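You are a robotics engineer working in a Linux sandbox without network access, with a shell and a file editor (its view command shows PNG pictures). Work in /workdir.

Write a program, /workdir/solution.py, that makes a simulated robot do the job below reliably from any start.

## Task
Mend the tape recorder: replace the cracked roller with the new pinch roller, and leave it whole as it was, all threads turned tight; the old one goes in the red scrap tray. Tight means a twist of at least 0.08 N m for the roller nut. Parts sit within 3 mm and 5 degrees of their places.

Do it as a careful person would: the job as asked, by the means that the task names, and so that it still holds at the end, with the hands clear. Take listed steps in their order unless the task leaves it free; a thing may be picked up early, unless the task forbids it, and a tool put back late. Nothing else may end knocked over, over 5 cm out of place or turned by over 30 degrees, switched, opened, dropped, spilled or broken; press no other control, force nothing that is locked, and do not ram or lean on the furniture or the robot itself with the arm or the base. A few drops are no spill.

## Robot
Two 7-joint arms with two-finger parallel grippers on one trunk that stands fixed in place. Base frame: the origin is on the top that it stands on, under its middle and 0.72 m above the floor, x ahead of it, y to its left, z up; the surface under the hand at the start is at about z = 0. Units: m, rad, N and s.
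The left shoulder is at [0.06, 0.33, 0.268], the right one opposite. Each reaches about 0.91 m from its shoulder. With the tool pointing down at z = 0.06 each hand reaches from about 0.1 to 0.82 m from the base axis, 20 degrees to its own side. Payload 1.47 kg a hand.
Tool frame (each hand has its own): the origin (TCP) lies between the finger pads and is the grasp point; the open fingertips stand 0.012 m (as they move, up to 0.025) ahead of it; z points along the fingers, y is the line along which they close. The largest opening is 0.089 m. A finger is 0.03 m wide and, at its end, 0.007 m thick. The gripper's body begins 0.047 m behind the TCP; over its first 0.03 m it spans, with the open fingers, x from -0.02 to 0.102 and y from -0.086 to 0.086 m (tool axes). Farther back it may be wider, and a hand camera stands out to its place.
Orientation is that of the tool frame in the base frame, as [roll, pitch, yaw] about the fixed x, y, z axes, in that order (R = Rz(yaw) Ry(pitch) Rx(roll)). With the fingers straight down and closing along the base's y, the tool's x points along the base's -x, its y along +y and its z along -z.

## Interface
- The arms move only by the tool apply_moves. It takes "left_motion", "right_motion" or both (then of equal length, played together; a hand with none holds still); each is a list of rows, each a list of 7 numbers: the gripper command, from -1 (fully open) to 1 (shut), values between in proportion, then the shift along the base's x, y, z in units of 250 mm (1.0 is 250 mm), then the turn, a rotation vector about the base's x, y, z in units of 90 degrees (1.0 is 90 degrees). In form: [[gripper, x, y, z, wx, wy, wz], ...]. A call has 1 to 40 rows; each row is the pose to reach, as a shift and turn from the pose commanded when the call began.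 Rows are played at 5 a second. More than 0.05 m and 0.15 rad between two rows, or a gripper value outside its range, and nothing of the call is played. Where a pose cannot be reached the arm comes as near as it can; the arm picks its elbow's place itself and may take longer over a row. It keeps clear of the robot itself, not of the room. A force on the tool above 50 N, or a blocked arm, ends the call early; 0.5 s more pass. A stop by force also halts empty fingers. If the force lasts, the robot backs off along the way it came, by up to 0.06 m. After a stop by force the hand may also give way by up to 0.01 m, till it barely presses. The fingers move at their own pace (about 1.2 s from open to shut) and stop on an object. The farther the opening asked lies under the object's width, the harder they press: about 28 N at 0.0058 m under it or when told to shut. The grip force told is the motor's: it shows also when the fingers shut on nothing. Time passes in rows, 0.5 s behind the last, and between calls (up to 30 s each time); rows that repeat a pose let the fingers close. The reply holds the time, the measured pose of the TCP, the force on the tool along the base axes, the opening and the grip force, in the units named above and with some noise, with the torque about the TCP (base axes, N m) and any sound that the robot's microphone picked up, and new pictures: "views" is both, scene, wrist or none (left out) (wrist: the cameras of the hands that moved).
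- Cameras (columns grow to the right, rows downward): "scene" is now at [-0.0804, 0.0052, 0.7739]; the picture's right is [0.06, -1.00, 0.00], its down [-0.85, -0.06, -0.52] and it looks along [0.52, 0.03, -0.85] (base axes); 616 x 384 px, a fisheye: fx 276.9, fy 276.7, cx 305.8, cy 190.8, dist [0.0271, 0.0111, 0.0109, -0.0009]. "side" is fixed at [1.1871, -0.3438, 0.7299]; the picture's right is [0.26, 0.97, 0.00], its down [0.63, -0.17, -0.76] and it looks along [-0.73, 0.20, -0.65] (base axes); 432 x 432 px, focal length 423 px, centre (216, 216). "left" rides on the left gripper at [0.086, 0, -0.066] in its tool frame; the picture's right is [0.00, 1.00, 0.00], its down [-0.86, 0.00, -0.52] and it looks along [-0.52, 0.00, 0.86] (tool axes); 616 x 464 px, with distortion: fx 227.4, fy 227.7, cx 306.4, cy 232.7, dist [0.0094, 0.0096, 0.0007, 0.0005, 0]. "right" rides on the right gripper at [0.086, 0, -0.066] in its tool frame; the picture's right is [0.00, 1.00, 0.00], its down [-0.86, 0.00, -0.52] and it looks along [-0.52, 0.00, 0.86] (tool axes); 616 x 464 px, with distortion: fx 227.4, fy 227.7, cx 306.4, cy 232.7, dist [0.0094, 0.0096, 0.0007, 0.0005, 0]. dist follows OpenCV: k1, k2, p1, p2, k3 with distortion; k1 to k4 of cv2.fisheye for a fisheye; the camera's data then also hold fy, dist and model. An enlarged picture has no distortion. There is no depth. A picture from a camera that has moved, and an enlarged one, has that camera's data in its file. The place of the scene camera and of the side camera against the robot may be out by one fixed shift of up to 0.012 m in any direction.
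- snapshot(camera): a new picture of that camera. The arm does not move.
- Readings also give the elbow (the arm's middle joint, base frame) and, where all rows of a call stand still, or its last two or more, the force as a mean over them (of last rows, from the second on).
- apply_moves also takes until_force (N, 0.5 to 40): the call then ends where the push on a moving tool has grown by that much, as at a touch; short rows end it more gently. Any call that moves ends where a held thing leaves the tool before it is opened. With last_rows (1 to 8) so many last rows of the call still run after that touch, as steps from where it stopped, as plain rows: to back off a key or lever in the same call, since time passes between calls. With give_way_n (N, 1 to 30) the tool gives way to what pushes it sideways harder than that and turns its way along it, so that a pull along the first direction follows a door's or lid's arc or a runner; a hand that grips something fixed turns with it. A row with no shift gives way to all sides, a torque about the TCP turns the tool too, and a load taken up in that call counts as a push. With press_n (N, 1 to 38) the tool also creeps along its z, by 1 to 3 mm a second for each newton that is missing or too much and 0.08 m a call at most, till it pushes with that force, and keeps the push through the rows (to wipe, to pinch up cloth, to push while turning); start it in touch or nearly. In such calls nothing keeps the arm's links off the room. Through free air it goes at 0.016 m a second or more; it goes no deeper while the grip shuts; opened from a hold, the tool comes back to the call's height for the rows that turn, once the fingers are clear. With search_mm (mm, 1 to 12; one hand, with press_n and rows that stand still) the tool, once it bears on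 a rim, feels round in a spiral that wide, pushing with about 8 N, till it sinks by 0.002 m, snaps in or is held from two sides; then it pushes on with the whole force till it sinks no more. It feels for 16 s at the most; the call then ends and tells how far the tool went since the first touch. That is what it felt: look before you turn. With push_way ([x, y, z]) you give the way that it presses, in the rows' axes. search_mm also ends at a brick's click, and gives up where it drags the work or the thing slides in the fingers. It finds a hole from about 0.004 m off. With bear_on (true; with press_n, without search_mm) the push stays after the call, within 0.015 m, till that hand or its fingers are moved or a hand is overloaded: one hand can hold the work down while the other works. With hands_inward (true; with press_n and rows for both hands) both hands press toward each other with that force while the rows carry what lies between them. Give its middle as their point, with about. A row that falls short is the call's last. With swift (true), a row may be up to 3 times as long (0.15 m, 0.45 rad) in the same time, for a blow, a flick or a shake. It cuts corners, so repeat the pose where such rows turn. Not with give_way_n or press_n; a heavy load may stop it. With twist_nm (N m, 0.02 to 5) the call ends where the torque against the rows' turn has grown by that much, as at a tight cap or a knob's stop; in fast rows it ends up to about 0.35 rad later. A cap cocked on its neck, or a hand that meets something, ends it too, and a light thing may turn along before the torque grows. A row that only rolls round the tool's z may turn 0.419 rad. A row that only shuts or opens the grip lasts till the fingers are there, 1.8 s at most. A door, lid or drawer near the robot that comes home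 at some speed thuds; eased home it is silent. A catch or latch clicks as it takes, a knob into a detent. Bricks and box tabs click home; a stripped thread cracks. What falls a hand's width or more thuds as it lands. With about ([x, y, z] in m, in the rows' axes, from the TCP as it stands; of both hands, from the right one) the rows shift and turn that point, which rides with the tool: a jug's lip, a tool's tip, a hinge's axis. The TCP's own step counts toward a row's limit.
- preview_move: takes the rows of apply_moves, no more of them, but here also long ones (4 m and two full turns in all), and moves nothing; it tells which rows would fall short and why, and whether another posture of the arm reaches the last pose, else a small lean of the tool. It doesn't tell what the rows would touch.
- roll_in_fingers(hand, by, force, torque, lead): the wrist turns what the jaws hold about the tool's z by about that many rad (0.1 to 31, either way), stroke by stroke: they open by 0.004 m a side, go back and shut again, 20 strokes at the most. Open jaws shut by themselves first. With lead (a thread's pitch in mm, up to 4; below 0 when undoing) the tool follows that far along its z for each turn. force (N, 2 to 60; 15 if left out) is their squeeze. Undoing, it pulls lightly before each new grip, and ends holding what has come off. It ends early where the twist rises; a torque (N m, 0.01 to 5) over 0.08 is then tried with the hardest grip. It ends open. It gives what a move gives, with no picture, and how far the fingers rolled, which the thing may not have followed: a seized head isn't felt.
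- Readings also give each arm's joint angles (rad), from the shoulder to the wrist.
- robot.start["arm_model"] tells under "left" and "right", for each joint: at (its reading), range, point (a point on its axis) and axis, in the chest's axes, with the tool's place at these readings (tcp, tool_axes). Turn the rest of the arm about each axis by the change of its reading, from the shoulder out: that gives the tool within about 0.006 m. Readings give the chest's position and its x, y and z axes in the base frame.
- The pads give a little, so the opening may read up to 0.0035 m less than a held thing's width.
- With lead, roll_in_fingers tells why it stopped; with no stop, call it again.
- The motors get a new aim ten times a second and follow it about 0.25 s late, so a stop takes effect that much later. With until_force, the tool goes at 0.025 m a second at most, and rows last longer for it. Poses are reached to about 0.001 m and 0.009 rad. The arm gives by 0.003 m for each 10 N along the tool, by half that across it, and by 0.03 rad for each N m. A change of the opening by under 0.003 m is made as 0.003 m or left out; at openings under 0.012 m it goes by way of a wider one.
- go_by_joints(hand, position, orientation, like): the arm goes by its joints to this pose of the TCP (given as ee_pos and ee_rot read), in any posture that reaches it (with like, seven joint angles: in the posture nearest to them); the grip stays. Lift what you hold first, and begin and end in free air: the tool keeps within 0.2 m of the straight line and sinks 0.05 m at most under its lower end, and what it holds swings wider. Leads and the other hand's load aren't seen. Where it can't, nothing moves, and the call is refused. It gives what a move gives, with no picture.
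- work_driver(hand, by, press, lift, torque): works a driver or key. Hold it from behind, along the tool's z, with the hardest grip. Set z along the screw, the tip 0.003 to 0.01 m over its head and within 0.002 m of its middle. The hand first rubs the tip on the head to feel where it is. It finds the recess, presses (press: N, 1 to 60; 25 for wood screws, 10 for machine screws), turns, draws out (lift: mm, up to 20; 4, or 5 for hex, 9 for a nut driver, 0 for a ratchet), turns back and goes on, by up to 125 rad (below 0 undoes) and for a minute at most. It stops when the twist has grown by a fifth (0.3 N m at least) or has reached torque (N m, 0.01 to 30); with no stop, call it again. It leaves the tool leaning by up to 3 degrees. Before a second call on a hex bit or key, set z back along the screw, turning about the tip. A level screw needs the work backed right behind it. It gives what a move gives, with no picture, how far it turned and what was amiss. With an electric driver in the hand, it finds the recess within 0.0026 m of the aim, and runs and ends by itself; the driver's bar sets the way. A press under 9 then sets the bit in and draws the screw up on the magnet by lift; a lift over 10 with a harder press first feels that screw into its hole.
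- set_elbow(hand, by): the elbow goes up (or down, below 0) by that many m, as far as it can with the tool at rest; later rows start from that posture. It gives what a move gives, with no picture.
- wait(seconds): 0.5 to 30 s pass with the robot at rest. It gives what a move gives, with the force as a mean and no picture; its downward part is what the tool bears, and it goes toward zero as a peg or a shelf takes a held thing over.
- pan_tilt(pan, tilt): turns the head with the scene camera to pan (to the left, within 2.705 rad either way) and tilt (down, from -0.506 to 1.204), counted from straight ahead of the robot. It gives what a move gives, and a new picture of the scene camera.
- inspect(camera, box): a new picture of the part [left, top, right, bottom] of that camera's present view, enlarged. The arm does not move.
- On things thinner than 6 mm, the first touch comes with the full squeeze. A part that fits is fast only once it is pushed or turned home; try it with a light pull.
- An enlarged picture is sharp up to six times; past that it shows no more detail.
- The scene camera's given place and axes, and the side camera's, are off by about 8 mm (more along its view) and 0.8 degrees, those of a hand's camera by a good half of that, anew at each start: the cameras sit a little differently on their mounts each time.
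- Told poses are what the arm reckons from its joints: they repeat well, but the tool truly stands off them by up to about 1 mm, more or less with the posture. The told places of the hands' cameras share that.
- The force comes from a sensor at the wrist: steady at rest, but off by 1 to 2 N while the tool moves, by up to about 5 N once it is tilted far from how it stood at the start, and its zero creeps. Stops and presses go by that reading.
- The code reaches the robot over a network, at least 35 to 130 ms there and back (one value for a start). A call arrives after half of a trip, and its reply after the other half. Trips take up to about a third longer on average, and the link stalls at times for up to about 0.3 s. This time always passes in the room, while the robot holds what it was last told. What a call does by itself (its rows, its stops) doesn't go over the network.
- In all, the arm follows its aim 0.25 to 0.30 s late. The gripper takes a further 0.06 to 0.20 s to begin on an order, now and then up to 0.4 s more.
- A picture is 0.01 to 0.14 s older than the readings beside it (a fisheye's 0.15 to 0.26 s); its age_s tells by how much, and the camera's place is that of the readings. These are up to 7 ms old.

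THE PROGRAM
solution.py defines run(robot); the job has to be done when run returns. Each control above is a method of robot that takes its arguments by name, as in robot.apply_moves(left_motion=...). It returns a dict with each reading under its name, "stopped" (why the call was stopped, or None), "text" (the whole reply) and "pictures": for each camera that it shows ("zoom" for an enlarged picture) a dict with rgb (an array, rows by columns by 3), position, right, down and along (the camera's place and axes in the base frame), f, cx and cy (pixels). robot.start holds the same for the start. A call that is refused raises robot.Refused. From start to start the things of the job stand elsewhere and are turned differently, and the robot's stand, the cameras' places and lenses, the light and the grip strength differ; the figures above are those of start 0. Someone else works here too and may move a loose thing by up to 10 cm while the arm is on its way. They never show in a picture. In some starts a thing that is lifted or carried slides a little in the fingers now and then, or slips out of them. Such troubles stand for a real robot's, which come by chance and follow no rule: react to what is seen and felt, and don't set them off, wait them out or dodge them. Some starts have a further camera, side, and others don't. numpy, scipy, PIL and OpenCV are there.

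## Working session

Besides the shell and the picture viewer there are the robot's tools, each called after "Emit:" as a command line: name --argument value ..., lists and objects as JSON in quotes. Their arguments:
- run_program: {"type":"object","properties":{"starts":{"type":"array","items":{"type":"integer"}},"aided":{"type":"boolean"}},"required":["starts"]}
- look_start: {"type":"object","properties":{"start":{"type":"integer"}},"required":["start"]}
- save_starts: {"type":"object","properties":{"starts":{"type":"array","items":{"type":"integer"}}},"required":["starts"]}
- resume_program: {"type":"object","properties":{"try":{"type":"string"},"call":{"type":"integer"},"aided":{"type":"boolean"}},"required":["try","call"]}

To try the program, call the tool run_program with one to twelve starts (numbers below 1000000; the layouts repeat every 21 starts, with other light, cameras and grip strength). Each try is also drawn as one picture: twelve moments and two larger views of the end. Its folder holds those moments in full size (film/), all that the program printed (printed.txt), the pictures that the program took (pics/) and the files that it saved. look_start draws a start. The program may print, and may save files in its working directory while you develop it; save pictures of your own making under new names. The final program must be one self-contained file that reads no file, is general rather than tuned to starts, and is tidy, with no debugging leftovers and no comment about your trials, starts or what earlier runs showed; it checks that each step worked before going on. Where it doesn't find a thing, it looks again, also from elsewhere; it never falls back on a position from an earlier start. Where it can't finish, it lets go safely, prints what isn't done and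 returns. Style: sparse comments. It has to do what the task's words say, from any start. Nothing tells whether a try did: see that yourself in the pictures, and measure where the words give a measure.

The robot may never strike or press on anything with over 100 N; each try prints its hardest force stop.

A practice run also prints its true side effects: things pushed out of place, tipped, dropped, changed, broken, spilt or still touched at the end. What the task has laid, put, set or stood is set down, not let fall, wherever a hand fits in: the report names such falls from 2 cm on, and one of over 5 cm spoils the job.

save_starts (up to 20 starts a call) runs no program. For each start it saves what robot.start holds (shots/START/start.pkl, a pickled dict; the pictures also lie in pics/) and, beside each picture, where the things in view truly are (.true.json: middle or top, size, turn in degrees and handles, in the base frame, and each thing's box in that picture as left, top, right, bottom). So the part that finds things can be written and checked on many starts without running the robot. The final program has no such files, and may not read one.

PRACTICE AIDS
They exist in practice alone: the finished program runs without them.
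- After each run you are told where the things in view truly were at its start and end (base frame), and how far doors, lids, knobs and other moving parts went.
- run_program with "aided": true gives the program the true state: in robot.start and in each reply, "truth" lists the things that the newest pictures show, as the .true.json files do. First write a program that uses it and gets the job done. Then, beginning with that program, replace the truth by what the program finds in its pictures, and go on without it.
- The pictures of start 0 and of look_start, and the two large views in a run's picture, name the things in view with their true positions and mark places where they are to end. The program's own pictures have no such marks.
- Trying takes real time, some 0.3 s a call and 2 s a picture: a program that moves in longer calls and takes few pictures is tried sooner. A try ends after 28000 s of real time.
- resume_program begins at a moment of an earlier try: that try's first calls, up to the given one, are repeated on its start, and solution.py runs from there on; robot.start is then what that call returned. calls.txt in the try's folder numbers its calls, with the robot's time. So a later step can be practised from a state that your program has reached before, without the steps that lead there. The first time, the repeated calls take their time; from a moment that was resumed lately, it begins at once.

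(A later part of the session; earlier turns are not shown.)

```bash
cd /workdir; cat dev/c_job.py
```

```text
# ---------------------------------------------------------------- the bench

TURNS = np.arange(0, 360, 7.5) * DEG
LEANS = np.array([0, -7, 7, -14, 14, -21, 21, -28, 28, -35, 35]) * DEG
LOOKOUTS = [(0, -0.04), (-0.24, 0), (0.24, 0), (-0.12, -0.2), (0.12, -0.2), (-0.12, 0.15), (0.12, 0.15),
            (-0.36, -0.12), (0.36, -0.12)]


class Bench:
    """Finds and handles the things with one hand. places holds their poses in the recorder's frame."""

    def __init__(self, robot):
        self.robot = robot
        self.arms = [Arm(robot, side) for side in ("left", "right")]
        self.arm = self.recorder = self.lens = self.held = self.grip = None
        self.mount, self.places = Pose(), {}

    # -- seeing

    def place_of(self, part):
        return self.arm.tool @ self.grip if part is self.held else self.recorder @ self.places[part]

    def view(self, picture, sought=None, told=None):
        blinds = [(self.arm.tool, b) for b in [PALM, *finger_boxes(self.arm.gap)]]
        blinds.append((self.recorder, CASE))
        for part in self.places:
            if part is not sought and (part is self.held or part is COVER):
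                blinds.append((self.place_of(part), part.box))
        return View(picture, self.mount, blinds, told)

    def snapshot(self, sought=None):
        side = self.arm.side
        picture = self.robot.snapshot(camera=side)["pictures"][side]
        self.lens = picture, self.arm.tool.inv() @ camera_pose(picture)
        return self.view(picture, sought)

    def outlook(self, sought):
        """What the hand's camera covers from where it is now, without a new picture."""
        picture, in_tool = self.lens
        return self.view(picture, sought, self.arm.tool @ in_tool)

    def close_up(self, part, pose):
        if not part.round:
            return self.snapshot(part)
        outlook, middle = self.outlook(part), pose.at(part.box.mean(0))
        size = np.array(outlook.rgb.shape[1::-1])
        half = size / 2 * max(1 / 6, 0.06 / outlook.pixel_at(middle) / size[0])
        centre = np.clip(outlook.project(middle), half, size - half)
        frame = np.round([*(centre - half), *(centre + half)]).astype(int).tolist()
        return self.view(self.robot.inspect(camera=self.arm.side, box=frame)["pictures"]["zoom"], part)

    def confirm(self, part, guess):
        """Look closely for a part near guess. Gives its pose, or None."""
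        view = self.close_up(part, guess)
        if part.round:
            (_, pose), = sweep(view, part.face, guess.p, 0.012, 0.0004)
        else:
            (_, pose), = sweep(view, part.face, guess.p, 0.012, 0.001, guess.yaw + np.arange(-10, 11) * DEG)
        tilt, turn = (0 if part is TRAY else 0.1), (0 if part.round else 0.05)
        best, most = None, 0.55
        for start in (pose, guess):
            pose = fit([view], part.edges, start, (0.005, 0.005, 0.001 + tilt / 20, tilt, tilt, turn), 0.002)
            (shown, rim), (_, core), (_, whole) = (view.agreement(placed(edges, pose))
                                                   for edges in (part.rim, part.core, part.edges))
            if shown > 0.4 and min(rim, core) > 0.35 and whole > most:
                best, most = pose, whole
        if best and part.tint:
            points, low, high = part.tint
            if not low <= view.warmth(best.at(points)) <= high:
                return None
        return best

    def sightings(self, part, view):
        """The likeliest poses of a part in a wide picture."""
        cell, yaws = (0.001, [0.0]) if part.round else (0.002, np.arange(-90, 90, 3) * DEG)
        if part in self.places:
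            yaws = np.add(yaws, self.place_of(part).yaw)
        below = self.arm.tool.p * (1, 1, 0) + BOARD_TOP * UP
        found = sweep(view, part.face, below, 0.24, cell, yaws, 3)
        if part is not TRAY:
            for level in (DECK_TOP + 0.002, NUT_SEAT.p[2]):
                found += sweep(view, part.face, self.recorder.p + level * UP, 0.15, cell, yaws, 2)
        return [pose for score, pose in sorted(found, key=lambda pair: -pair[0])[:3] if score > 0.3]

    def vantage(self, point, height, wrist=0.0):
        """A pose at that height that points at point, leaning outward as far as the reach needs."""
        outward = spin(self.arm.bearing(point) * UP)[:, 0]
        for lean in np.arange(0, 50, 5) * DEG:
            rise = height - point[2]
            pose = self.arm.with_wrist(pointing_down(point + rise * (UP - np.tan(lean) * outward), 0,
                                                     lean * np.cross(outward, UP)), wrist)
            if self.arm.reaches(pose):
                break
        return pose

    def search(self, part, start):
        lookouts = sorted((self.recorder @ flat(x, y) for x, y in LOOKOUTS), key=lambda p: apart(p, start))
        for height, wrist in ((0.21, 0.0), (0.26, 100 * DEG), (0.24, -100 * DEG)):
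            for lookout in [start, *lookouts]:
                self.travel(self.vantage(lookout.p, height, wrist), exact=False)
                for guess in self.sightings(part, self.snapshot(part)):
                    pose = self.confirm(part, guess)
                    if pose:
                        return pose
        raise Setback(f"the {part.name} was not found")

    def find(self, part, lookout=None):
        """Where a part is now. Looks first where it was last, or else from the lookout."""
        pose = None
        if part in self.places:
            last = self.place_of(part)
            outlook, top = self.outlook(part), last.at(part.rim[:, :3])
            if apart(last, self.arm.tool) > 0.09 or outlook.shows(top).mean() < 0.6:
                self.travel(self.vantage(last.p, max(0.18, last.p[2] + 0.08)), exact=False)
            pose = self.confirm(part, last)
        else:
            last = self.recorder @ flat(*lookout)
        pose = pose or self.search(part, last)
        if pose.tilt < 4 * DEG:
            pose = flat(*pose.p, pose.yaw)
        self.places[part] = self.recorder.inv() @ pose
        return pose

    def recorder_edges(self):
        covered = apart(self.places[COVER], COVER_SEAT) < 0.01 and self.held is not COVER
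        return np.vstack([DECK_EDGES, KEY_EDGES, placed(COVER.rim, self.places[COVER]) if covered else PLATE_EDGES])

    def spot_recorder(self):
        """The recorder's rough pose, by the head's camera."""
        edges = np.vstack([DECK_EDGES, placed(COVER.rim, COVER_SEAT), BOARD_EDGES])
        for pan, tilt in ((0, 0.95), (0.45, 0.9), (-0.45, 0.9), (0, 0.6)):
            view = View(self.robot.pan_tilt(pan=pan, tilt=tilt)["pictures"]["scene"])
            centre = spin(pan * UP) @ (0.47, 0, 0)
            (score, pose), = sweep(view, edges, centre, 0.35, 0.004, np.arange(0, 360, 3) * DEG)
            if score > 0.42:
                return pose
        raise Setback("the tape recorder was not found")

    def survey(self):
        """Find the recorder, choose a hand and fit its camera's mount from views all round."""
        for arm in self.arms:
            arm.opening = FULL_GAP
            arm.park()
        self.recorder, self.mount, self.places = self.spot_recorder(), Pose(), {COVER: COVER_SEAT}
        ends = self.recorder.at([(-0.24, -0.05, 0), (0.24, 0, 0)])
        self.arm = min(self.arms, key=lambda arm: np.linalg.norm(ends - arm.shoulder, axis=1).max())
        edges, views, poses = self.recorder_edges(), [], []
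        for wrist, x, height in ((0, 0, 0.25), (-120, -0.07, 0.22), (-40, 0.05, 0.17), (40, -0.07, 0.22),
                                 (120, 0.05, 0.17)):
            if not self.travel(self.vantage(self.recorder.at((x, -0.04, DECK_TOP)), height, wrist * DEG), exact=False):
                continue
            view = self.snapshot(COVER)
            view.blinds = [blind for blind in view.blinds if blind[1] is not CASE]
            pose = self.track(view, edges, 0.02)
            if pose:
                self.recorder = flat(*pose.p[:2], 0, pose.yaw)
                views.append(view)
                poses.append(pose)
        if len(views) < 4:
            raise Setback("the hand's camera did not make out the tape recorder")
        equations = np.vstack([np.hstack([np.eye(3)[:, :2], -view.told.R]) for view in views])
        x, y, *shift = np.linalg.lstsq(equations, np.hstack([pose.p for pose in poses]), rcond=None)[0]
        for view in views:
            view.mount = Pose(shift)
        self.recorder = fit(views, edges, flat(x, y, 0, poses[-1].yaw), (0.01, 0.01, 0, 0, 0, 0.05), 0.004,
                            mount_play=(0.01, 0.01, 0.01, 0.01, 0.01, 0.01))
        self.mount = views[0].mount
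        if min(view.agreement(placed(edges, self.recorder))[1] for view in views) < 0.45:
            raise Setback("the views of the tape recorder do not agree")

    def track(self, view, edges, play):
        """The recorder's pose in a picture, sought near the known one and then farther off."""
        pose = self.recorder
        for far in (False, True):
            if far:
                (_, pose), = sweep(view, edges, pose.p * (1, 1, 0), 0.12, 0.002,
                                   self.recorder.yaw + np.arange(-30, 31, 1.5) * DEG)
            pose = fit([view], edges, pose, (0.02, 0.02, play, 0, 0, 0.05), 0.003 + play / 4)
            shown, fitting = view.agreement(placed(edges, pose))
            if shown > 0.25 and fitting > 0.55:
                return pose
        return None

    def refit(self):
        pose = self.track(self.snapshot(self.held is not COVER and COVER), self.recorder_edges(), 0.002)
        if not pose:
            raise Setback("the tape recorder was not made out")
        self.recorder = pose

    def measure_grip(self):
        """See how the held part sits in the fingers. Tells whether that worked."""
        pose = self.confirm(self.held, self.place_of(self.held))
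        if pose:
            self.grip = self.arm.tool.inv() @ pose
        return pose is not None

    # -- planning

    def obstacles(self, but):
        solids = [(self.recorder, b) for b in [CASE, *FITTINGS]]
        for part in self.places:
            if part is not but:
                solids += [(self.place_of(part), b) for b in (TRAY_SOLIDS if part is TRAY else [part.box])]
        return solids

    def crowding(self, points, but):
        """Grows as sets of points come near to things or into them."""
        cost = 0
        for pose, corners in self.obstacles(but):
            room = distance_to_box(pose.local(points), corners).min(-1)
            cost = cost + np.maximum(0, 1 - room / 0.012) ** 2 + 5 * (room < 0.0005)
        return cost

    def roomiest(self, tools, part, extra=None):
        """The index of the tool pose that suits the arm and leaves the open hand the most room."""
        arm, costs = self.arm, {}
        points = hand_points(open_gap(part))
        for i, tool in enumerate(tools):
            if arm.reaches(tool) and arm.reaches(self.overhead(tool)):
                wrist = arm.wrist_for(tool)
                costs[i] = 2 * tool.tilt + 0.04 * wrist ** 2 + 0.03 * abs(wrist - arm.wrist) + (extra[i] if extra else 0)
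        best, least = None, np.inf
        for i in sorted(costs, key=costs.get):
            if costs[i] < least:
                cost = costs[i] + self.crowding(tools[i].at(points), part)
                if cost < least:
                    best, least = i, cost
        if best is None:
            raise Setback(f"the {part.name} or its place is out of reach")
        return best

    def overhead(self, tool):
        """The pose over tool at which hand and load pass over the recorder."""
        hang = 0.03
        if self.held:
            hang = max(hang, tool.p[2] - (tool @ self.grip).at(filled(self.held.box, 1))[:, 2].min())
        return tool.raised(max(0, 0.133 + hang - tool.p[2]))

    # -- moving

    def check_hold(self):
        part = self.held
        if part and self.arm.gap < part.width - 0.006:
            self.let_go()
            raise Setback(f"the {part.name} slipped out of the fingers")

    def move(self, *goals, exact=True, **options):
        arrived = self.arm.move(*goals, **options)
        if not arrived and self.held:
            self.arm.set_fingers(0)
        self.check_hold()
        if exact and not arrived:
            raise Setback("the hand did not get to its place")
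        return arrived

    def travel(self, goal, exact=True):
        """Go to goal over the top of everything. Tells whether it got there."""
        aim = self.arm.aim
        if apart(aim, goal) > 0.006 or np.linalg.norm(spin_of(goal.R @ aim.R.T)) > 0.1:
            above = self.overhead(goal)
            arrived = self.move(self.overhead(aim), above, exact=exact)
            if above.p[2] - goal.p[2] < 0.001 or not arrived:
                return arrived
        return self.move(goal, exact=exact)

    def feel(self, goal, force, step=0.002):
        stopped = self.arm.feel(goal, force, step)
        self.check_hold()
        return stopped

    def straddle(self, part, leans=LEANS):
        """Bring the open fingers round a part, looking at it again just before."""
        arm, place = self.arm, self.place_of(part)
        turns = TURNS if part.round else (0, np.pi)
        grasps = [grasp(part, turn, lean) for turn in turns for lean in leans]
        for _ in range(4):
            tool = place @ grasps[self.roomiest([place @ g for g in grasps], part)]
            arm.opening = open_gap(part)
            self.travel(tool.raised(0.036))
            planned, place = place, self.find(part)
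            if np.linalg.norm(place.p - planned.p) < 0.004:
                break
        else:
            raise Setback(f"the {part.name} does not stay in one place")
        tool = tool.moved(place.p - planned.p, (0 if part.round else wrap(place.yaw - planned.yaw)) * UP)
        self.travel(tool.raised(0.036))
        if self.feel(tool, 5, 0.004) and arm.tool.p[2] > tool.p[2] + 0.003:
            raise Setback(f"the fingers met something on their way round the {part.name}")

    def clasp(self, part):
        self.arm.set_fingers(0)
        if not -0.004 < self.arm.gap - part.width < 0.003:
            raise Setback(f"the {part.name} is not between the fingers")
        self.held, self.grip = part, self.arm.tool.inv() @ self.place_of(part)

    def take(self, part):
        self.straddle(part)
        self.clasp(part)
        self.move(self.arm.aim.raised(0.036), step=0.004)

    def let_go(self):
        part, self.places[self.held] = self.held, self.recorder.inv() @ self.place_of(self.held)
        self.held = None
        self.arm.set_fingers(open_gap(part))

    def bring(self, targets, height, extra=None):
        """Hold the part at that height over the best of its target poses; gives that target.

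        Targets are in the recorder's frame. The grip is measured there, as the part may have slid.
        """
        for _ in range(3):
            tools = [self.recorder @ target @ self.grip.inv() for target in targets]
            best = self.roomiest(tools, self.held, extra)
            self.travel(tools[best].raised(height))
            if not self.measure_grip():
                break
            if (self.place_of(self.held).R[2, 2] > np.cos(6 * DEG)
                    and apart(self.place_of(self.held), self.recorder @ targets[best]) < 0.005):
                break
        return targets[best]

    def tool_for(self, target):
        """The tool pose that brings the held part to a target in the recorder's frame."""
        goal, now = self.recorder @ target, self.place_of(self.held)
        if self.held.round:
            goal.R = spin(swing(now.R[:, 2], UP)) @ now.R
        return goal @ self.grip.inv()

    def underside(self):
        """The height of the held part's underside."""
        return self.recorder.local(self.place_of(self.held).p)[2]

    def set_down(self, spots):
        """Set the held part down on the roomiest spot, the earlier ones preferred, and look at it."""
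        part, targets, extra = self.held, [], []
        body = filled(part.box + [[0, 0, 0.012], [0, 0, 0]], 0.01)
        for rank, spot in enumerate(spots):
            cost = 0.15 * rank + self.crowding((self.recorder @ spot).at(body), part)
            for turn in TURNS[::2] if part.round else (0, np.pi):
                targets.append(spot @ flat(0, 0, 0, turn))
                extra.append(cost)
        target = self.bring(targets, 0.03, extra)
        tool = self.tool_for(target)
        self.move(tool.raised(0.025))
        touched = self.feel(tool.raised(-0.012), 3, 0.0015)
        if not touched or self.underside() > target.p[2] + 0.005:
            raise Setback(f"the place for the {part.name} is not free")
        self.let_go()
        self.move(self.arm.aim.raised(0.045), step=0.015)
        self.find(part)

    def set_aside(self):
        if self.held is COVER:
            self.set_down([flat(x, y, BOARD_TOP) for x in (0.245, -0.245) for y in (0.075, -0.075, 0)])
        else:
            self.set_down([flat(x, -0.04, DECK_TOP) for x in (0.105, -0.105)])

    def slip_on(self, rest):
        """Lower the held part over the spindle to the height where it rests, and let go."""
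        part, seat = self.held, flat(*NUT_SEAT.p[:2], rest)
        above = SPINDLE_TOP - rest
        self.bring([seat @ flat(0, 0, 0, turn) for turn in TURNS], above + 0.008)
        for _ in range(3):
            self.refit()
            if not self.measure_grip():
                raise Setback(f"the {part.name} was not made out in the fingers")
            tool = self.tool_for(seat)
            self.move(tool.raised(above + 0.003))
            self.feel(tool.raised(-0.002), 4, 0.0008)
            for _ in ("tip", "shoulder"):
                if self.underside() > rest + 0.0025:
                    self.arm.seek_hole()
                    self.check_hold()
            if self.underside() < rest + 0.0025 and apart(self.arm.tool, tool) < 0.003:
                return self.let_go()
            self.move(self.arm.aim.raised(SPINDLE_TOP + 0.008 - self.underside()), step=0.004)
        raise Setback(f"the {part.name} does not go down the spindle")


# ---------------------------------------------------------------- the job

class Repair(Bench):
    """Each step first sees how things stand, so it can be taken up again after a setback."""

    def on_spindle(self, part):
        return apart(self.places[part], NUT_SEAT) < 0.0025 and self.places[part].p[2] < SPINDLE_TOP - 0.002

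    def seated(self, part, seat, play):
        place = self.places[part]
        return apart(place, seat) < 0.002 and abs(place.p[2] - seat.p[2]) < play and place.tilt < 3 * DEG

    def look_at_spindle(self):
        self.travel(self.vantage(self.recorder.at(NUT_SEAT.p), 0.18), exact=False)
        self.refit()

    def remove_cover(self):
        self.find(TRAY, lookout=(0.24, 0))
        self.find(COVER)
        if self.places[COVER].p[2] > 0.03:
            self.take(COVER)
            self.set_aside()

    def remove_nut(self):
        self.look_at_spindle()
        self.places.setdefault(NUT, NUT_SEAT)
        self.find(NUT)
        if apart(self.places[NUT], NUT_SEAT) > 0.03:
            return
        if self.on_spindle(NUT):
            self.straddle(NUT, leans=[0])
            self.unscrew()
        else:
            self.take(NUT)
        self.set_aside()

    def unscrew(self):
        grip = self.arm.tool.inv() @ self.place_of(NUT)
        for _ in range(6):
            if "come off" in self.arm.roll(by=-31, lead=-0.8, force=30):
                self.arm.opening, self.held, self.grip = 0, NUT, grip
                self.check_hold()
                self.measure_grip()
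                if self.feel(self.arm.eased(self.arm.aim.raised(0.012), 160 * DEG), 8, 0.001):
                    self.let_go()
                    raise Setback("the nut still hangs on its thread")
                return
            self.centre_on_nut()
        raise Setback("the nut does not come off")

    def centre_on_nut(self):
        """Set the open fingers round the nut again, as it has moved along its thread."""
        nut = self.confirm(NUT, self.place_of(NUT))
        if not nut or apart(nut, self.recorder @ NUT_SEAT) > 0.003:
            raise Setback("the nut is not on the spindle")
        self.places[NUT] = flat(*self.recorder.local(nut.p))
        height = max(nut.p[2], self.recorder.at(NUT_SEAT.p)[2]) + grasp(NUT, 0, 0).p[2]
        self.move(self.arm.eased(pointing_down((*nut.p[:2], height), self.arm.tool.yaw), 150 * DEG))

    def scrap_old_roller(self):
        if OLD_ROLLER not in self.places:
            self.places[OLD_ROLLER] = ROLLER_SEAT
        for _ in range(2):
            self.find(TRAY)
            self.find(OLD_ROLLER)
            if self.in_tray():
                return
            self.take(OLD_ROLLER)
            self.travel(self.vantage(self.place_of(TRAY).p, 0.17), exact=False)
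            self.find(TRAY)
            self.set_down([self.places[TRAY] @ flat(0, 0, TRAY_FLOOR)])
        raise Setback("the cracked roller does not lie in the tray")

    def in_tray(self):
        x, y, z = np.abs(self.places[TRAY].local(self.places[OLD_ROLLER].p))
        return x < 0.04 and y < 0.03 and z < 0.012

    def fit_new_roller(self):
        self.find(NEW_ROLLER, lookout=(-0.22, -0.04))
        if not self.seated(NEW_ROLLER, ROLLER_SEAT, 0.002):
            self.take(NEW_ROLLER)
            self.slip_on(ROLLER_SEAT.p[2])
            self.move(self.arm.aim.raised(0.045), step=0.015)
            self.find(NEW_ROLLER)
        if not self.seated(NEW_ROLLER, ROLLER_SEAT, 0.002):
            raise Setback("the new roller does not sit on its collar")

    def fit_nut(self):
        self.find(NUT)
        if self.on_spindle(NUT):
            self.straddle(NUT, leans=[0])
        else:
            self.take(NUT)
            self.slip_on(THREAD_START)
        for _ in range(6):
            self.centre_on_nut()
            if "twist" in self.arm.roll(by=31, lead=0.8, force=20, torque=0.12):
                self.centre_on_nut()
                if self.seated(NUT, NUT_SEAT, 0.001) and self.nut_is_tight():
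                    self.move(self.arm.aim.raised(0.04), step=0.015)
                    return
        raise Setback("the nut does not turn down tight")

    def nut_is_tight(self):
        """Twist the nut by hand and read the torque that it stands."""
        arm = self.arm
        idle = arm.twist
        arm.set_fingers(0)
        for _ in range(25):
            arm.play([arm.aim.moved(0, -0.005 * UP)])
            if arm.twist - idle >= 0.115:
                break
        tight = arm.twist - idle >= 0.1
        arm.set_fingers(open_gap(NUT))
        return tight

    def fit_cover(self):
        self.find(COVER)
        self.take(COVER)
        seat = self.bring([COVER_SEAT], 0.04)
        self.refit()
        tool = self.tool_for(seat)
        self.move(tool.raised(0.036))
        self.arm.heard = ""
        self.feel(tool.raised(-0.002), 4, 0.0015)
        if self.underside() > seat.p[2] + 0.004:
            raise Setback("the cover does not go over the heads")
        self.press_home()
        self.let_go()
        self.move(self.arm.aim.raised(0.05), step=0.015)
        self.refit()
        self.find(COVER)
        if not self.seated(COVER, COVER_SEAT, 0.0012):
            raise Setback("the cover does not sit in its place")

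    def press_home(self):
        """Press in small steps, giving way to sideways forces, until the cover snaps in."""
        arm = self.arm
        idle = arm.force
        for _ in range(14):
            push = arm.force - idle
            if "snap" in arm.heard or push[2] > 34 or self.underside() < COVER_SEAT.p[2] - 0.004:
                break
            arm.play([arm.aim.moved([*0.00012 * push[:2], -0.0018])] * 3)
        arm.play(arm.line(arm.aim, arm.tool, 0.004) + [arm.tool] * 2)
        if "snap" not in arm.heard:
            raise Setback("the cover did not snap in")

    def recover(self):
        """Put down what is held and lift the hand clear."""
        if not self.arm:
            return
        if self.held:
            self.move(self.overhead(self.arm.aim), exact=False)
            self.set_aside()
        self.arm.set_fingers(max(self.arm.gap + 0.006, 0.035))
        self.move(self.overhead(self.arm.aim), exact=False)

    def attempt(self, step):
        for tries in range(6):
            try:
                if tries:
                    self.recover()
                step()
                return True
            except (Setback, self.robot.Refused) as setback:
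                print(f"setback: {setback}")
        return False

    def leave(self):
        """Set down whatever is still held, right below if need be, and draw the hand back."""
        def lower():
            if self.held and self.feel(self.arm.eased(self.arm.aim.raised(-self.underside() - 0.005)), 3, 0.005):
                self.let_go()

        if self.arm:
            self.attempt(lower)
            self.arm.park()


def run(robot):
    repair = Repair(robot)
    steps = [("find the tape recorder", repair.survey),
             ("take the head cover off", repair.remove_cover),
             ("take the roller nut off", repair.remove_nut),
             ("put the cracked roller in the scrap tray", repair.scrap_old_roller),
             ("fit the new roller", repair.fit_new_roller),
             ("screw the roller nut tight", repair.fit_nut),
             ("press the head cover on", repair.fit_cover)]
    while steps and repair.attempt(steps[0][1]):
        print("done:", steps.pop(0)[0])
    repair.leave()
    for text, _ in steps:
        print("NOT DONE:", text)
```

```bash
cd /workdir; for d in runs/022_*; do echo == $d; grep -n -E "setback|NOT DONE|Traceback|real" $d/printed.txt | cut -c1-200; grep -o "el=[0-9.]*" $d/printed.txt | sort | head -1; grep "plan" $d/printed.txt | cut -c1-150; done
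```

```text
== runs/022_start0
190:real 1055
el=0.41
  plan head cover p=[  0.1 -58.2 121.9] yaw_r=-180 wrist=-63 tilt=0 crowd=0.00 extra=None cpu=0.0
  plan head cover p=[245.1  74.8  46.7] yaw_r=0 wrist=92 tilt=0 crowd=0.00 extra=0.0 cpu=0.0
  plan roller nut p=[ 35.9 -61.2 129.5] yaw_r=-98 wrist=17 tilt=0 crowd=0.00 extra=None cpu=0.0
  plan roller nut p=[105.4 -40.8 110.7] yaw_r=-81 wrist=11 tilt=0 crowd=0.57 extra=0.0 cpu=0.1
  plan cracked roller p=[ 36.  -61.7 117.1] yaw_r=-105 wrist=1 tilt=0 crowd=0.03 extra=None cpu=0.1
  plan cracked roller p=[244.  -43.9  43.1] yaw_r=-85 wrist=0 tilt=0 crowd=0.53 extra=0.0 cpu=0.0
  plan new roller p=[-214.6  -59.    35.6] yaw_r=-155 wrist=-28 tilt=0 crowd=0.50 extra=None cpu=0.3
  plan new roller p=[ 36.2 -61.8 116.5] yaw_r=-105 wrist=3 tilt=0 crowd=0.05 extra=None cpu=0.0
  plan roller nut p=[105.3 -40.4 111.1] yaw_r=-95 wrist=7 tilt=0 crowd=0.51 extra=None cpu=0.4
  plan roller nut p=[ 35.6 -61.8 135. ] yaw_r=-105 wrist=3 tilt=0 crowd=0.10 extra=None cpu=0.1
  plan head cover p=[244.9  75.5  46.5] yaw_r=0 wrist=91 tilt=0 crowd=0.00 extra=None cpu=0.0
  plan head cover p=[ -0.1 -58.2 121.3] yaw_r=180 wrist=-65 tilt=0 crowd=0.00 extra=None cpu=0.0
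== runs/022_start12
196:real 1180
el=0.39
  plan head cover p=[  0.3 -58.7 121.7] yaw_r=-180 wrist=-77 tilt=0 crowd=0.00 extra=None cpu=0.0
  plan head cover p=[245.   73.6  46. ] yaw_r=-0 wrist=79 tilt=0 crowd=0.00 extra=0.0 cpu=0.0
  plan roller nut p=[ 36.5 -60.9 129.2] yaw_r=-93 wrist=7 tilt=0 crowd=0.00 extra=None cpu=0.0
  plan roller nut p=[104.6 -40.6 112. ] yaw_r=-84 wrist=-4 tilt=1 crowd=0.43 extra=0.0 cpu=0.1
  plan cracked roller p=[ 36.5 -61.4 117.5] yaw_r=-93 wrist=5 tilt=0 crowd=0.02 extra=None cpu=0.1
  plan cracked roller p=[244.2 -42.1  41.2] yaw_r=-83 wrist=-8 tilt=0 crowd=0.70 extra=0.0 cpu=0.0
  plan new roller p=[-215.   -58.6   36. ] yaw_r=-153 wrist=-32 tilt=0 crowd=0.46 extra=None cpu=0.3
  plan new roller p=[ 36.2 -62.5 116.9] yaw_r=-105 wrist=-3 tilt=0 crowd=0.04 extra=None cpu=0.0
  plan roller nut p=[104.6 -40.4 110.2] yaw_r=-93 wrist=-2 tilt=0 crowd=0.62 extra=None cpu=0.5
  plan roller nut p=[ 35.8 -62.  134.8] yaw_r=-97 wrist=0 tilt=0 crowd=0.06 extra=None cpu=0.1
  plan head cover p=[243.8  74.2  45.7] yaw_r=-0 wrist=78 tilt=0 crowd=0.00 extra=None cpu=0.0
  plan head cover p=[ -0.1 -57.6 121.6] yaw_r=180 wrist=-77 tilt=0 crowd=0.00 extra=None cpu=0.0
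== runs/022_start13
186:real 1171
el=0.33
  plan head cover p=[  0.6 -58.  121.1] yaw_r=180 wrist=18 tilt=0 crowd=0.00 extra=None cpu=0.0
  plan head cover p=[245.3  74.8  46.8] yaw_r=-180 wrist=47 tilt=0 crowd=0.08 extra=0.0 cpu=0.0
  plan roller nut p=[ 36.5 -62.  129.7] yaw_r=105 wrist=-55 tilt=0 crowd=0.01 extra=None cpu=0.0
  plan roller nut p=[104.9 -39.8 110.7] yaw_r=-85 wrist=98 tilt=1 crowd=0.58 extra=0.0 cpu=0.1
  plan cracked roller p=[ 36.1 -61.9 117.4] yaw_r=-110 wrist=60 tilt=0 crowd=0.03 extra=None cpu=0.1
  plan cracked roller p=[243.5 -41.1  41.2] yaw_r=-90 wrist=89 tilt=0 crowd=0.61 extra=0.0 cpu=0.0
  plan new roller p=[-217.4  -60.8   38.9] yaw_r=-170 wrist=5 tilt=14 crowd=0.46 extra=None cpu=0.1
  plan new roller p=[ 34.5 -64.2 119.9] yaw_r=-120 wrist=62 tilt=14 crowd=0.05 extra=None cpu=0.1
  plan roller nut p=[106.9 -39.5 110.4] yaw_r=107 wrist=-71 tilt=0 crowd=0.59 extra=None cpu=0.5
  plan roller nut p=[ 35.7 -61.6 135. ] yaw_r=105 wrist=-63 tilt=0 crowd=0.06 extra=None cpu=0.1
  plan head cover p=[245.3  74.1  45.7] yaw_r=-180 wrist=42 tilt=0 crowd=0.08 extra=None cpu=0.0
  plan head cover p=[  0.5 -57.8 121.6] yaw_r=180 wrist=29 tilt=0 crowd=0.00 extra=None cpu=0.0
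== runs/022_start18
39:setback: the place for the head cover is not free
206:real 1232
el=0.49
  plan head cover p=[ -0.1 -58.3 121.8] yaw_r=-180 wrist=-70 tilt=0 crowd=0.00 extra=None cpu=0.0
  plan head cover p=[244.7  74.5  46.7] yaw_r=-0 wrist=71 tilt=0 crowd=0.00 extra=0.0 cpu=0.0
  plan head cover p=[243.8  74.1  45.6] yaw_r=0 wrist=80 tilt=1 crowd=0.00 extra=0.0 cpu=0.0
  plan head cover p=[238.6  75.9  47.2] yaw_r=0 wrist=79 tilt=5 crowd=0.00 extra=0.0 cpu=0.0
  plan roller nut p=[ 36.1 -61.4 129.9] yaw_r=-98 wrist=8 tilt=0 crowd=0.00 extra=None cpu=0.0
  plan roller nut p=[105.6 -41.  111.1] yaw_r=-78 wrist=18 tilt=0 crowd=0.52 extra=0.0 cpu=0.1
  plan cracked roller p=[ 35.4 -61.8 117.6] yaw_r=-110 wrist=-4 tilt=0 crowd=0.02 extra=None cpu=0.1
  plan cracked roller p=[243.1 -41.2  41. ] yaw_r=-89 wrist=-8 tilt=0 crowd=0.58 extra=0.0 cpu=0.1
  plan new roller p=[-214.9  -59.9   36.1] yaw_r=-155 wrist=-26 tilt=0 crowd=0.44 extra=None cpu=0.3
  plan new roller p=[ 36.5 -62.  116.4] yaw_r=-105 wrist=-4 tilt=0 crowd=0.05 extra=None cpu=0.0
  plan roller nut p=[106.2 -40.6 110.3] yaw_r=-95 wrist=1 tilt=0 crowd=0.60 extra=None cpu=0.5
  plan roller nut p=[ 36.6 -61.8 134.8] yaw_r=-105 wrist=2 tilt=0 crowd=0.06 extra=None cpu=0.0
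  plan head cover p=[239.2  75.2  46. ] yaw_r=0 wrist=91 tilt=0 crowd=0.00 extra=None cpu=0.0
  plan head cover p=[  0.1 -57.6 121.8] yaw_r=-180 wrist=-62 tilt=0 crowd=0.00 extra=None cpu=0.0
== runs/022_start3
190:real 1260
el=0.38
  plan head cover p=[ -0.6 -57.9 122. ] yaw_r=-180 wrist=13 tilt=0 crowd=0.00 extra=None cpu=0.0
  plan head cover p=[245.2  74.5  46.9] yaw_r=-180 wrist=44 tilt=0 crowd=0.05 extra=0.0 cpu=0.0
  plan roller nut p=[ 36.4 -62.  129.6] yaw_r=102 wrist=-60 tilt=0 crowd=0.00 extra=None cpu=0.0
  plan roller nut p=[104.9 -39.4 112.8] yaw_r=101 wrist=-56 tilt=1 crowd=0.36 extra=0.0 cpu=0.1
  plan cracked roller p=[ 35.7 -61.8 117.3] yaw_r=105 wrist=-56 tilt=0 crowd=0.02 extra=None cpu=0.1
  plan cracked roller p=[242.2 -40.1  41.5] yaw_r=93 wrist=-43 tilt=0 crowd=0.60 extra=0.0 cpu=0.1
  plan new roller p=[-216.7  -59.9   37.9] yaw_r=162 wrist=-13 tilt=7 crowd=0.43 extra=None cpu=0.1
  plan new roller p=[ 35.8 -60.5 118.3] yaw_r=105 wrist=-66 tilt=7 crowd=0.04 extra=None cpu=0.1
  plan roller nut p=[105.3 -39.6 110.5] yaw_r=102 wrist=-59 tilt=0 crowd=0.58 extra=None cpu=0.5
  plan roller nut p=[ 35.6 -61.6 134.9] yaw_r=105 wrist=-53 tilt=0 crowd=0.06 extra=None cpu=0.1
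  plan head cover p=[243.8  75.   46.9] yaw_r=180 wrist=45 tilt=0 crowd=0.07 extra=None cpu=0.0
  plan head cover p=[  0.1 -58.2 121.5] yaw_r=-180 wrist=17 tilt=0 crowd=0.00 extra=None cpu=0.0
== runs/022_start5
190:real 1083
el=0.46
  plan head cover p=[  0.1 -57.4 121.3] yaw_r=180 wrist=-58 tilt=0 crowd=0.00 extra=None cpu=0.0
  plan head cover p=[245.   75.1  47. ] yaw_r=180 wrist=-91 tilt=0 crowd=0.03 extra=0.0 cpu=0.0
  plan roller nut p=[ 36.2 -61.4 129.8] yaw_r=-98 wrist=21 tilt=0 crowd=0.00 extra=None cpu=0.0
  plan roller nut p=[105.7 -40.4 111.8] yaw_r=-87 wrist=24 tilt=0 crowd=0.44 extra=0.0 cpu=0.1
  plan cracked roller p=[ 35.8 -61.7 117.7] yaw_r=-105 wrist=15 tilt=0 crowd=0.01 extra=None cpu=0.1
  plan cracked roller p=[242.8 -41.5  41.1] yaw_r=-90 wrist=14 tilt=0 crowd=0.60 extra=0.0 cpu=0.0
  plan new roller p=[-215.   -59.4   36.2] yaw_r=-158 wrist=-23 tilt=0 crowd=0.43 extra=None cpu=0.3
  plan new roller p=[ 36.  -62.1 116.8] yaw_r=-105 wrist=6 tilt=0 crowd=0.04 extra=None cpu=0.0
  plan roller nut p=[105.4 -40.1 110.6] yaw_r=-90 wrist=28 tilt=0 crowd=0.57 extra=None cpu=0.5
  plan roller nut p=[ 35.9 -62.1 134.7] yaw_r=-105 wrist=19 tilt=0 crowd=0.08 extra=None cpu=0.1
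  plan head cover p=[246.1  75.3  46. ] yaw_r=180 wrist=-75 tilt=0 crowd=0.05 extra=None cpu=0.0
  plan head cover p=[  0.4 -58.7 122.3] yaw_r=-180 wrist=-31 tilt=0 crowd=0.00 extra=None cpu=0.0
== runs/022_start8
188:real 1070
el=0.49
  plan head cover p=[ -0.3 -58.5 122.4] yaw_r=-180 wrist=-68 tilt=0 crowd=0.00 extra=None cpu=0.0
  plan head cover p=[245.   74.5  47.2] yaw_r=0 wrist=74 tilt=0 crowd=0.00 extra=0.0 cpu=0.0
  plan roller nut p=[ 35.7 -61.1 129.9] yaw_r=-98 wrist=10 tilt=0 crowd=0.00 extra=None cpu=0.0
  plan roller nut p=[106.  -40.6 112.6] yaw_r=-73 wrist=26 tilt=0 crowd=0.36 extra=0.0 cpu=0.1
  plan cracked roller p=[ 35.4 -61.6 117.9] yaw_r=-105 wrist=3 tilt=0 crowd=0.01 extra=None cpu=0.1
  plan cracked roller p=[246.8 -43.2  41.6] yaw_r=-83 wrist=2 tilt=0 crowd=0.70 extra=0.0 cpu=0.0
  plan new roller p=[-215.3  -59.2   35.8] yaw_r=-156 wrist=-26 tilt=0 crowd=0.47 extra=None cpu=0.4
  plan new roller p=[ 35.6 -61.6 116.8] yaw_r=-105 wrist=-1 tilt=0 crowd=0.04 extra=None cpu=0.0
  plan roller nut p=[106.4 -39.6 111.1] yaw_r=-88 wrist=11 tilt=0 crowd=0.51 extra=None cpu=0.4
  plan roller nut p=[ 36.  -62.1 134.6] yaw_r=-97 wrist=12 tilt=0 crowd=0.09 extra=None cpu=0.1
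  plan head cover p=[245.8  75.3  46.9] yaw_r=0 wrist=89 tilt=0 crowd=0.00 extra=None cpu=0.0
  plan head cover p=[  0.  -58.4 122.1] yaw_r=180 wrist=-63 tilt=0 crowd=0.00 extra=None cpu=0.0
== runs/022_start9
200:real 1095
el=0.36
  plan head cover p=[  0.2 -58.  121.4] yaw_r=-180 wrist=-4 tilt=0 crowd=0.00 extra=None cpu=0.0
  plan head cover p=[245.3  75.   46.5] yaw_r=-180 wrist=21 tilt=0 crowd=0.04 extra=0.0 cpu=0.0
  plan roller nut p=[ 36.7 -61.7 129.5] yaw_r=105 wrist=-78 tilt=0 crowd=0.01 extra=None cpu=0.1
  plan roller nut p=[105.6 -41.4 110.7] yaw_r=-98 wrist=82 tilt=1 crowd=0.62 extra=0.0 cpu=0.1
  plan cracked roller p=[ 36.6 -61.6 117.6] yaw_r=106 wrist=-76 tilt=0 crowd=0.01 extra=None cpu=0.1
  plan cracked roller p=[244.8 -40.2  36. ] yaw_r=97 wrist=-80 tilt=0 crowd=1.12 extra=0.0 cpu=0.0
  plan new roller p=[-217.3  -58.7   38.8] yaw_r=173 wrist=-15 tilt=14 crowd=0.46 extra=None cpu=0.1
  plan new roller p=[-233.5   32.5   39. ] yaw_r=-172 wrist=5 tilt=14 crowd=0.44 extra=None cpu=0.1
  plan new roller p=[ 34.2 -64.5 119.9] yaw_r=-120 wrist=51 tilt=14 crowd=0.04 extra=None cpu=0.1
  plan roller nut p=[106.3 -41.4 110.1] yaw_r=113 wrist=-52 tilt=0 crowd=0.64 extra=None cpu=0.5
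  plan roller nut p=[ 35.7 -62.  134.9] yaw_r=113 wrist=-51 tilt=0 crowd=0.07 extra=None cpu=0.1
  plan head cover p=[244.2  74.5  46.3] yaw_r=180 wrist=52 tilt=0 crowd=0.09 extra=None cpu=0.0
  plan head cover p=[ -0.5 -57.7 122.2] yaw_r=-180 wrist=18 tilt=0 crowd=0.00 extra=None cpu=0.0
```

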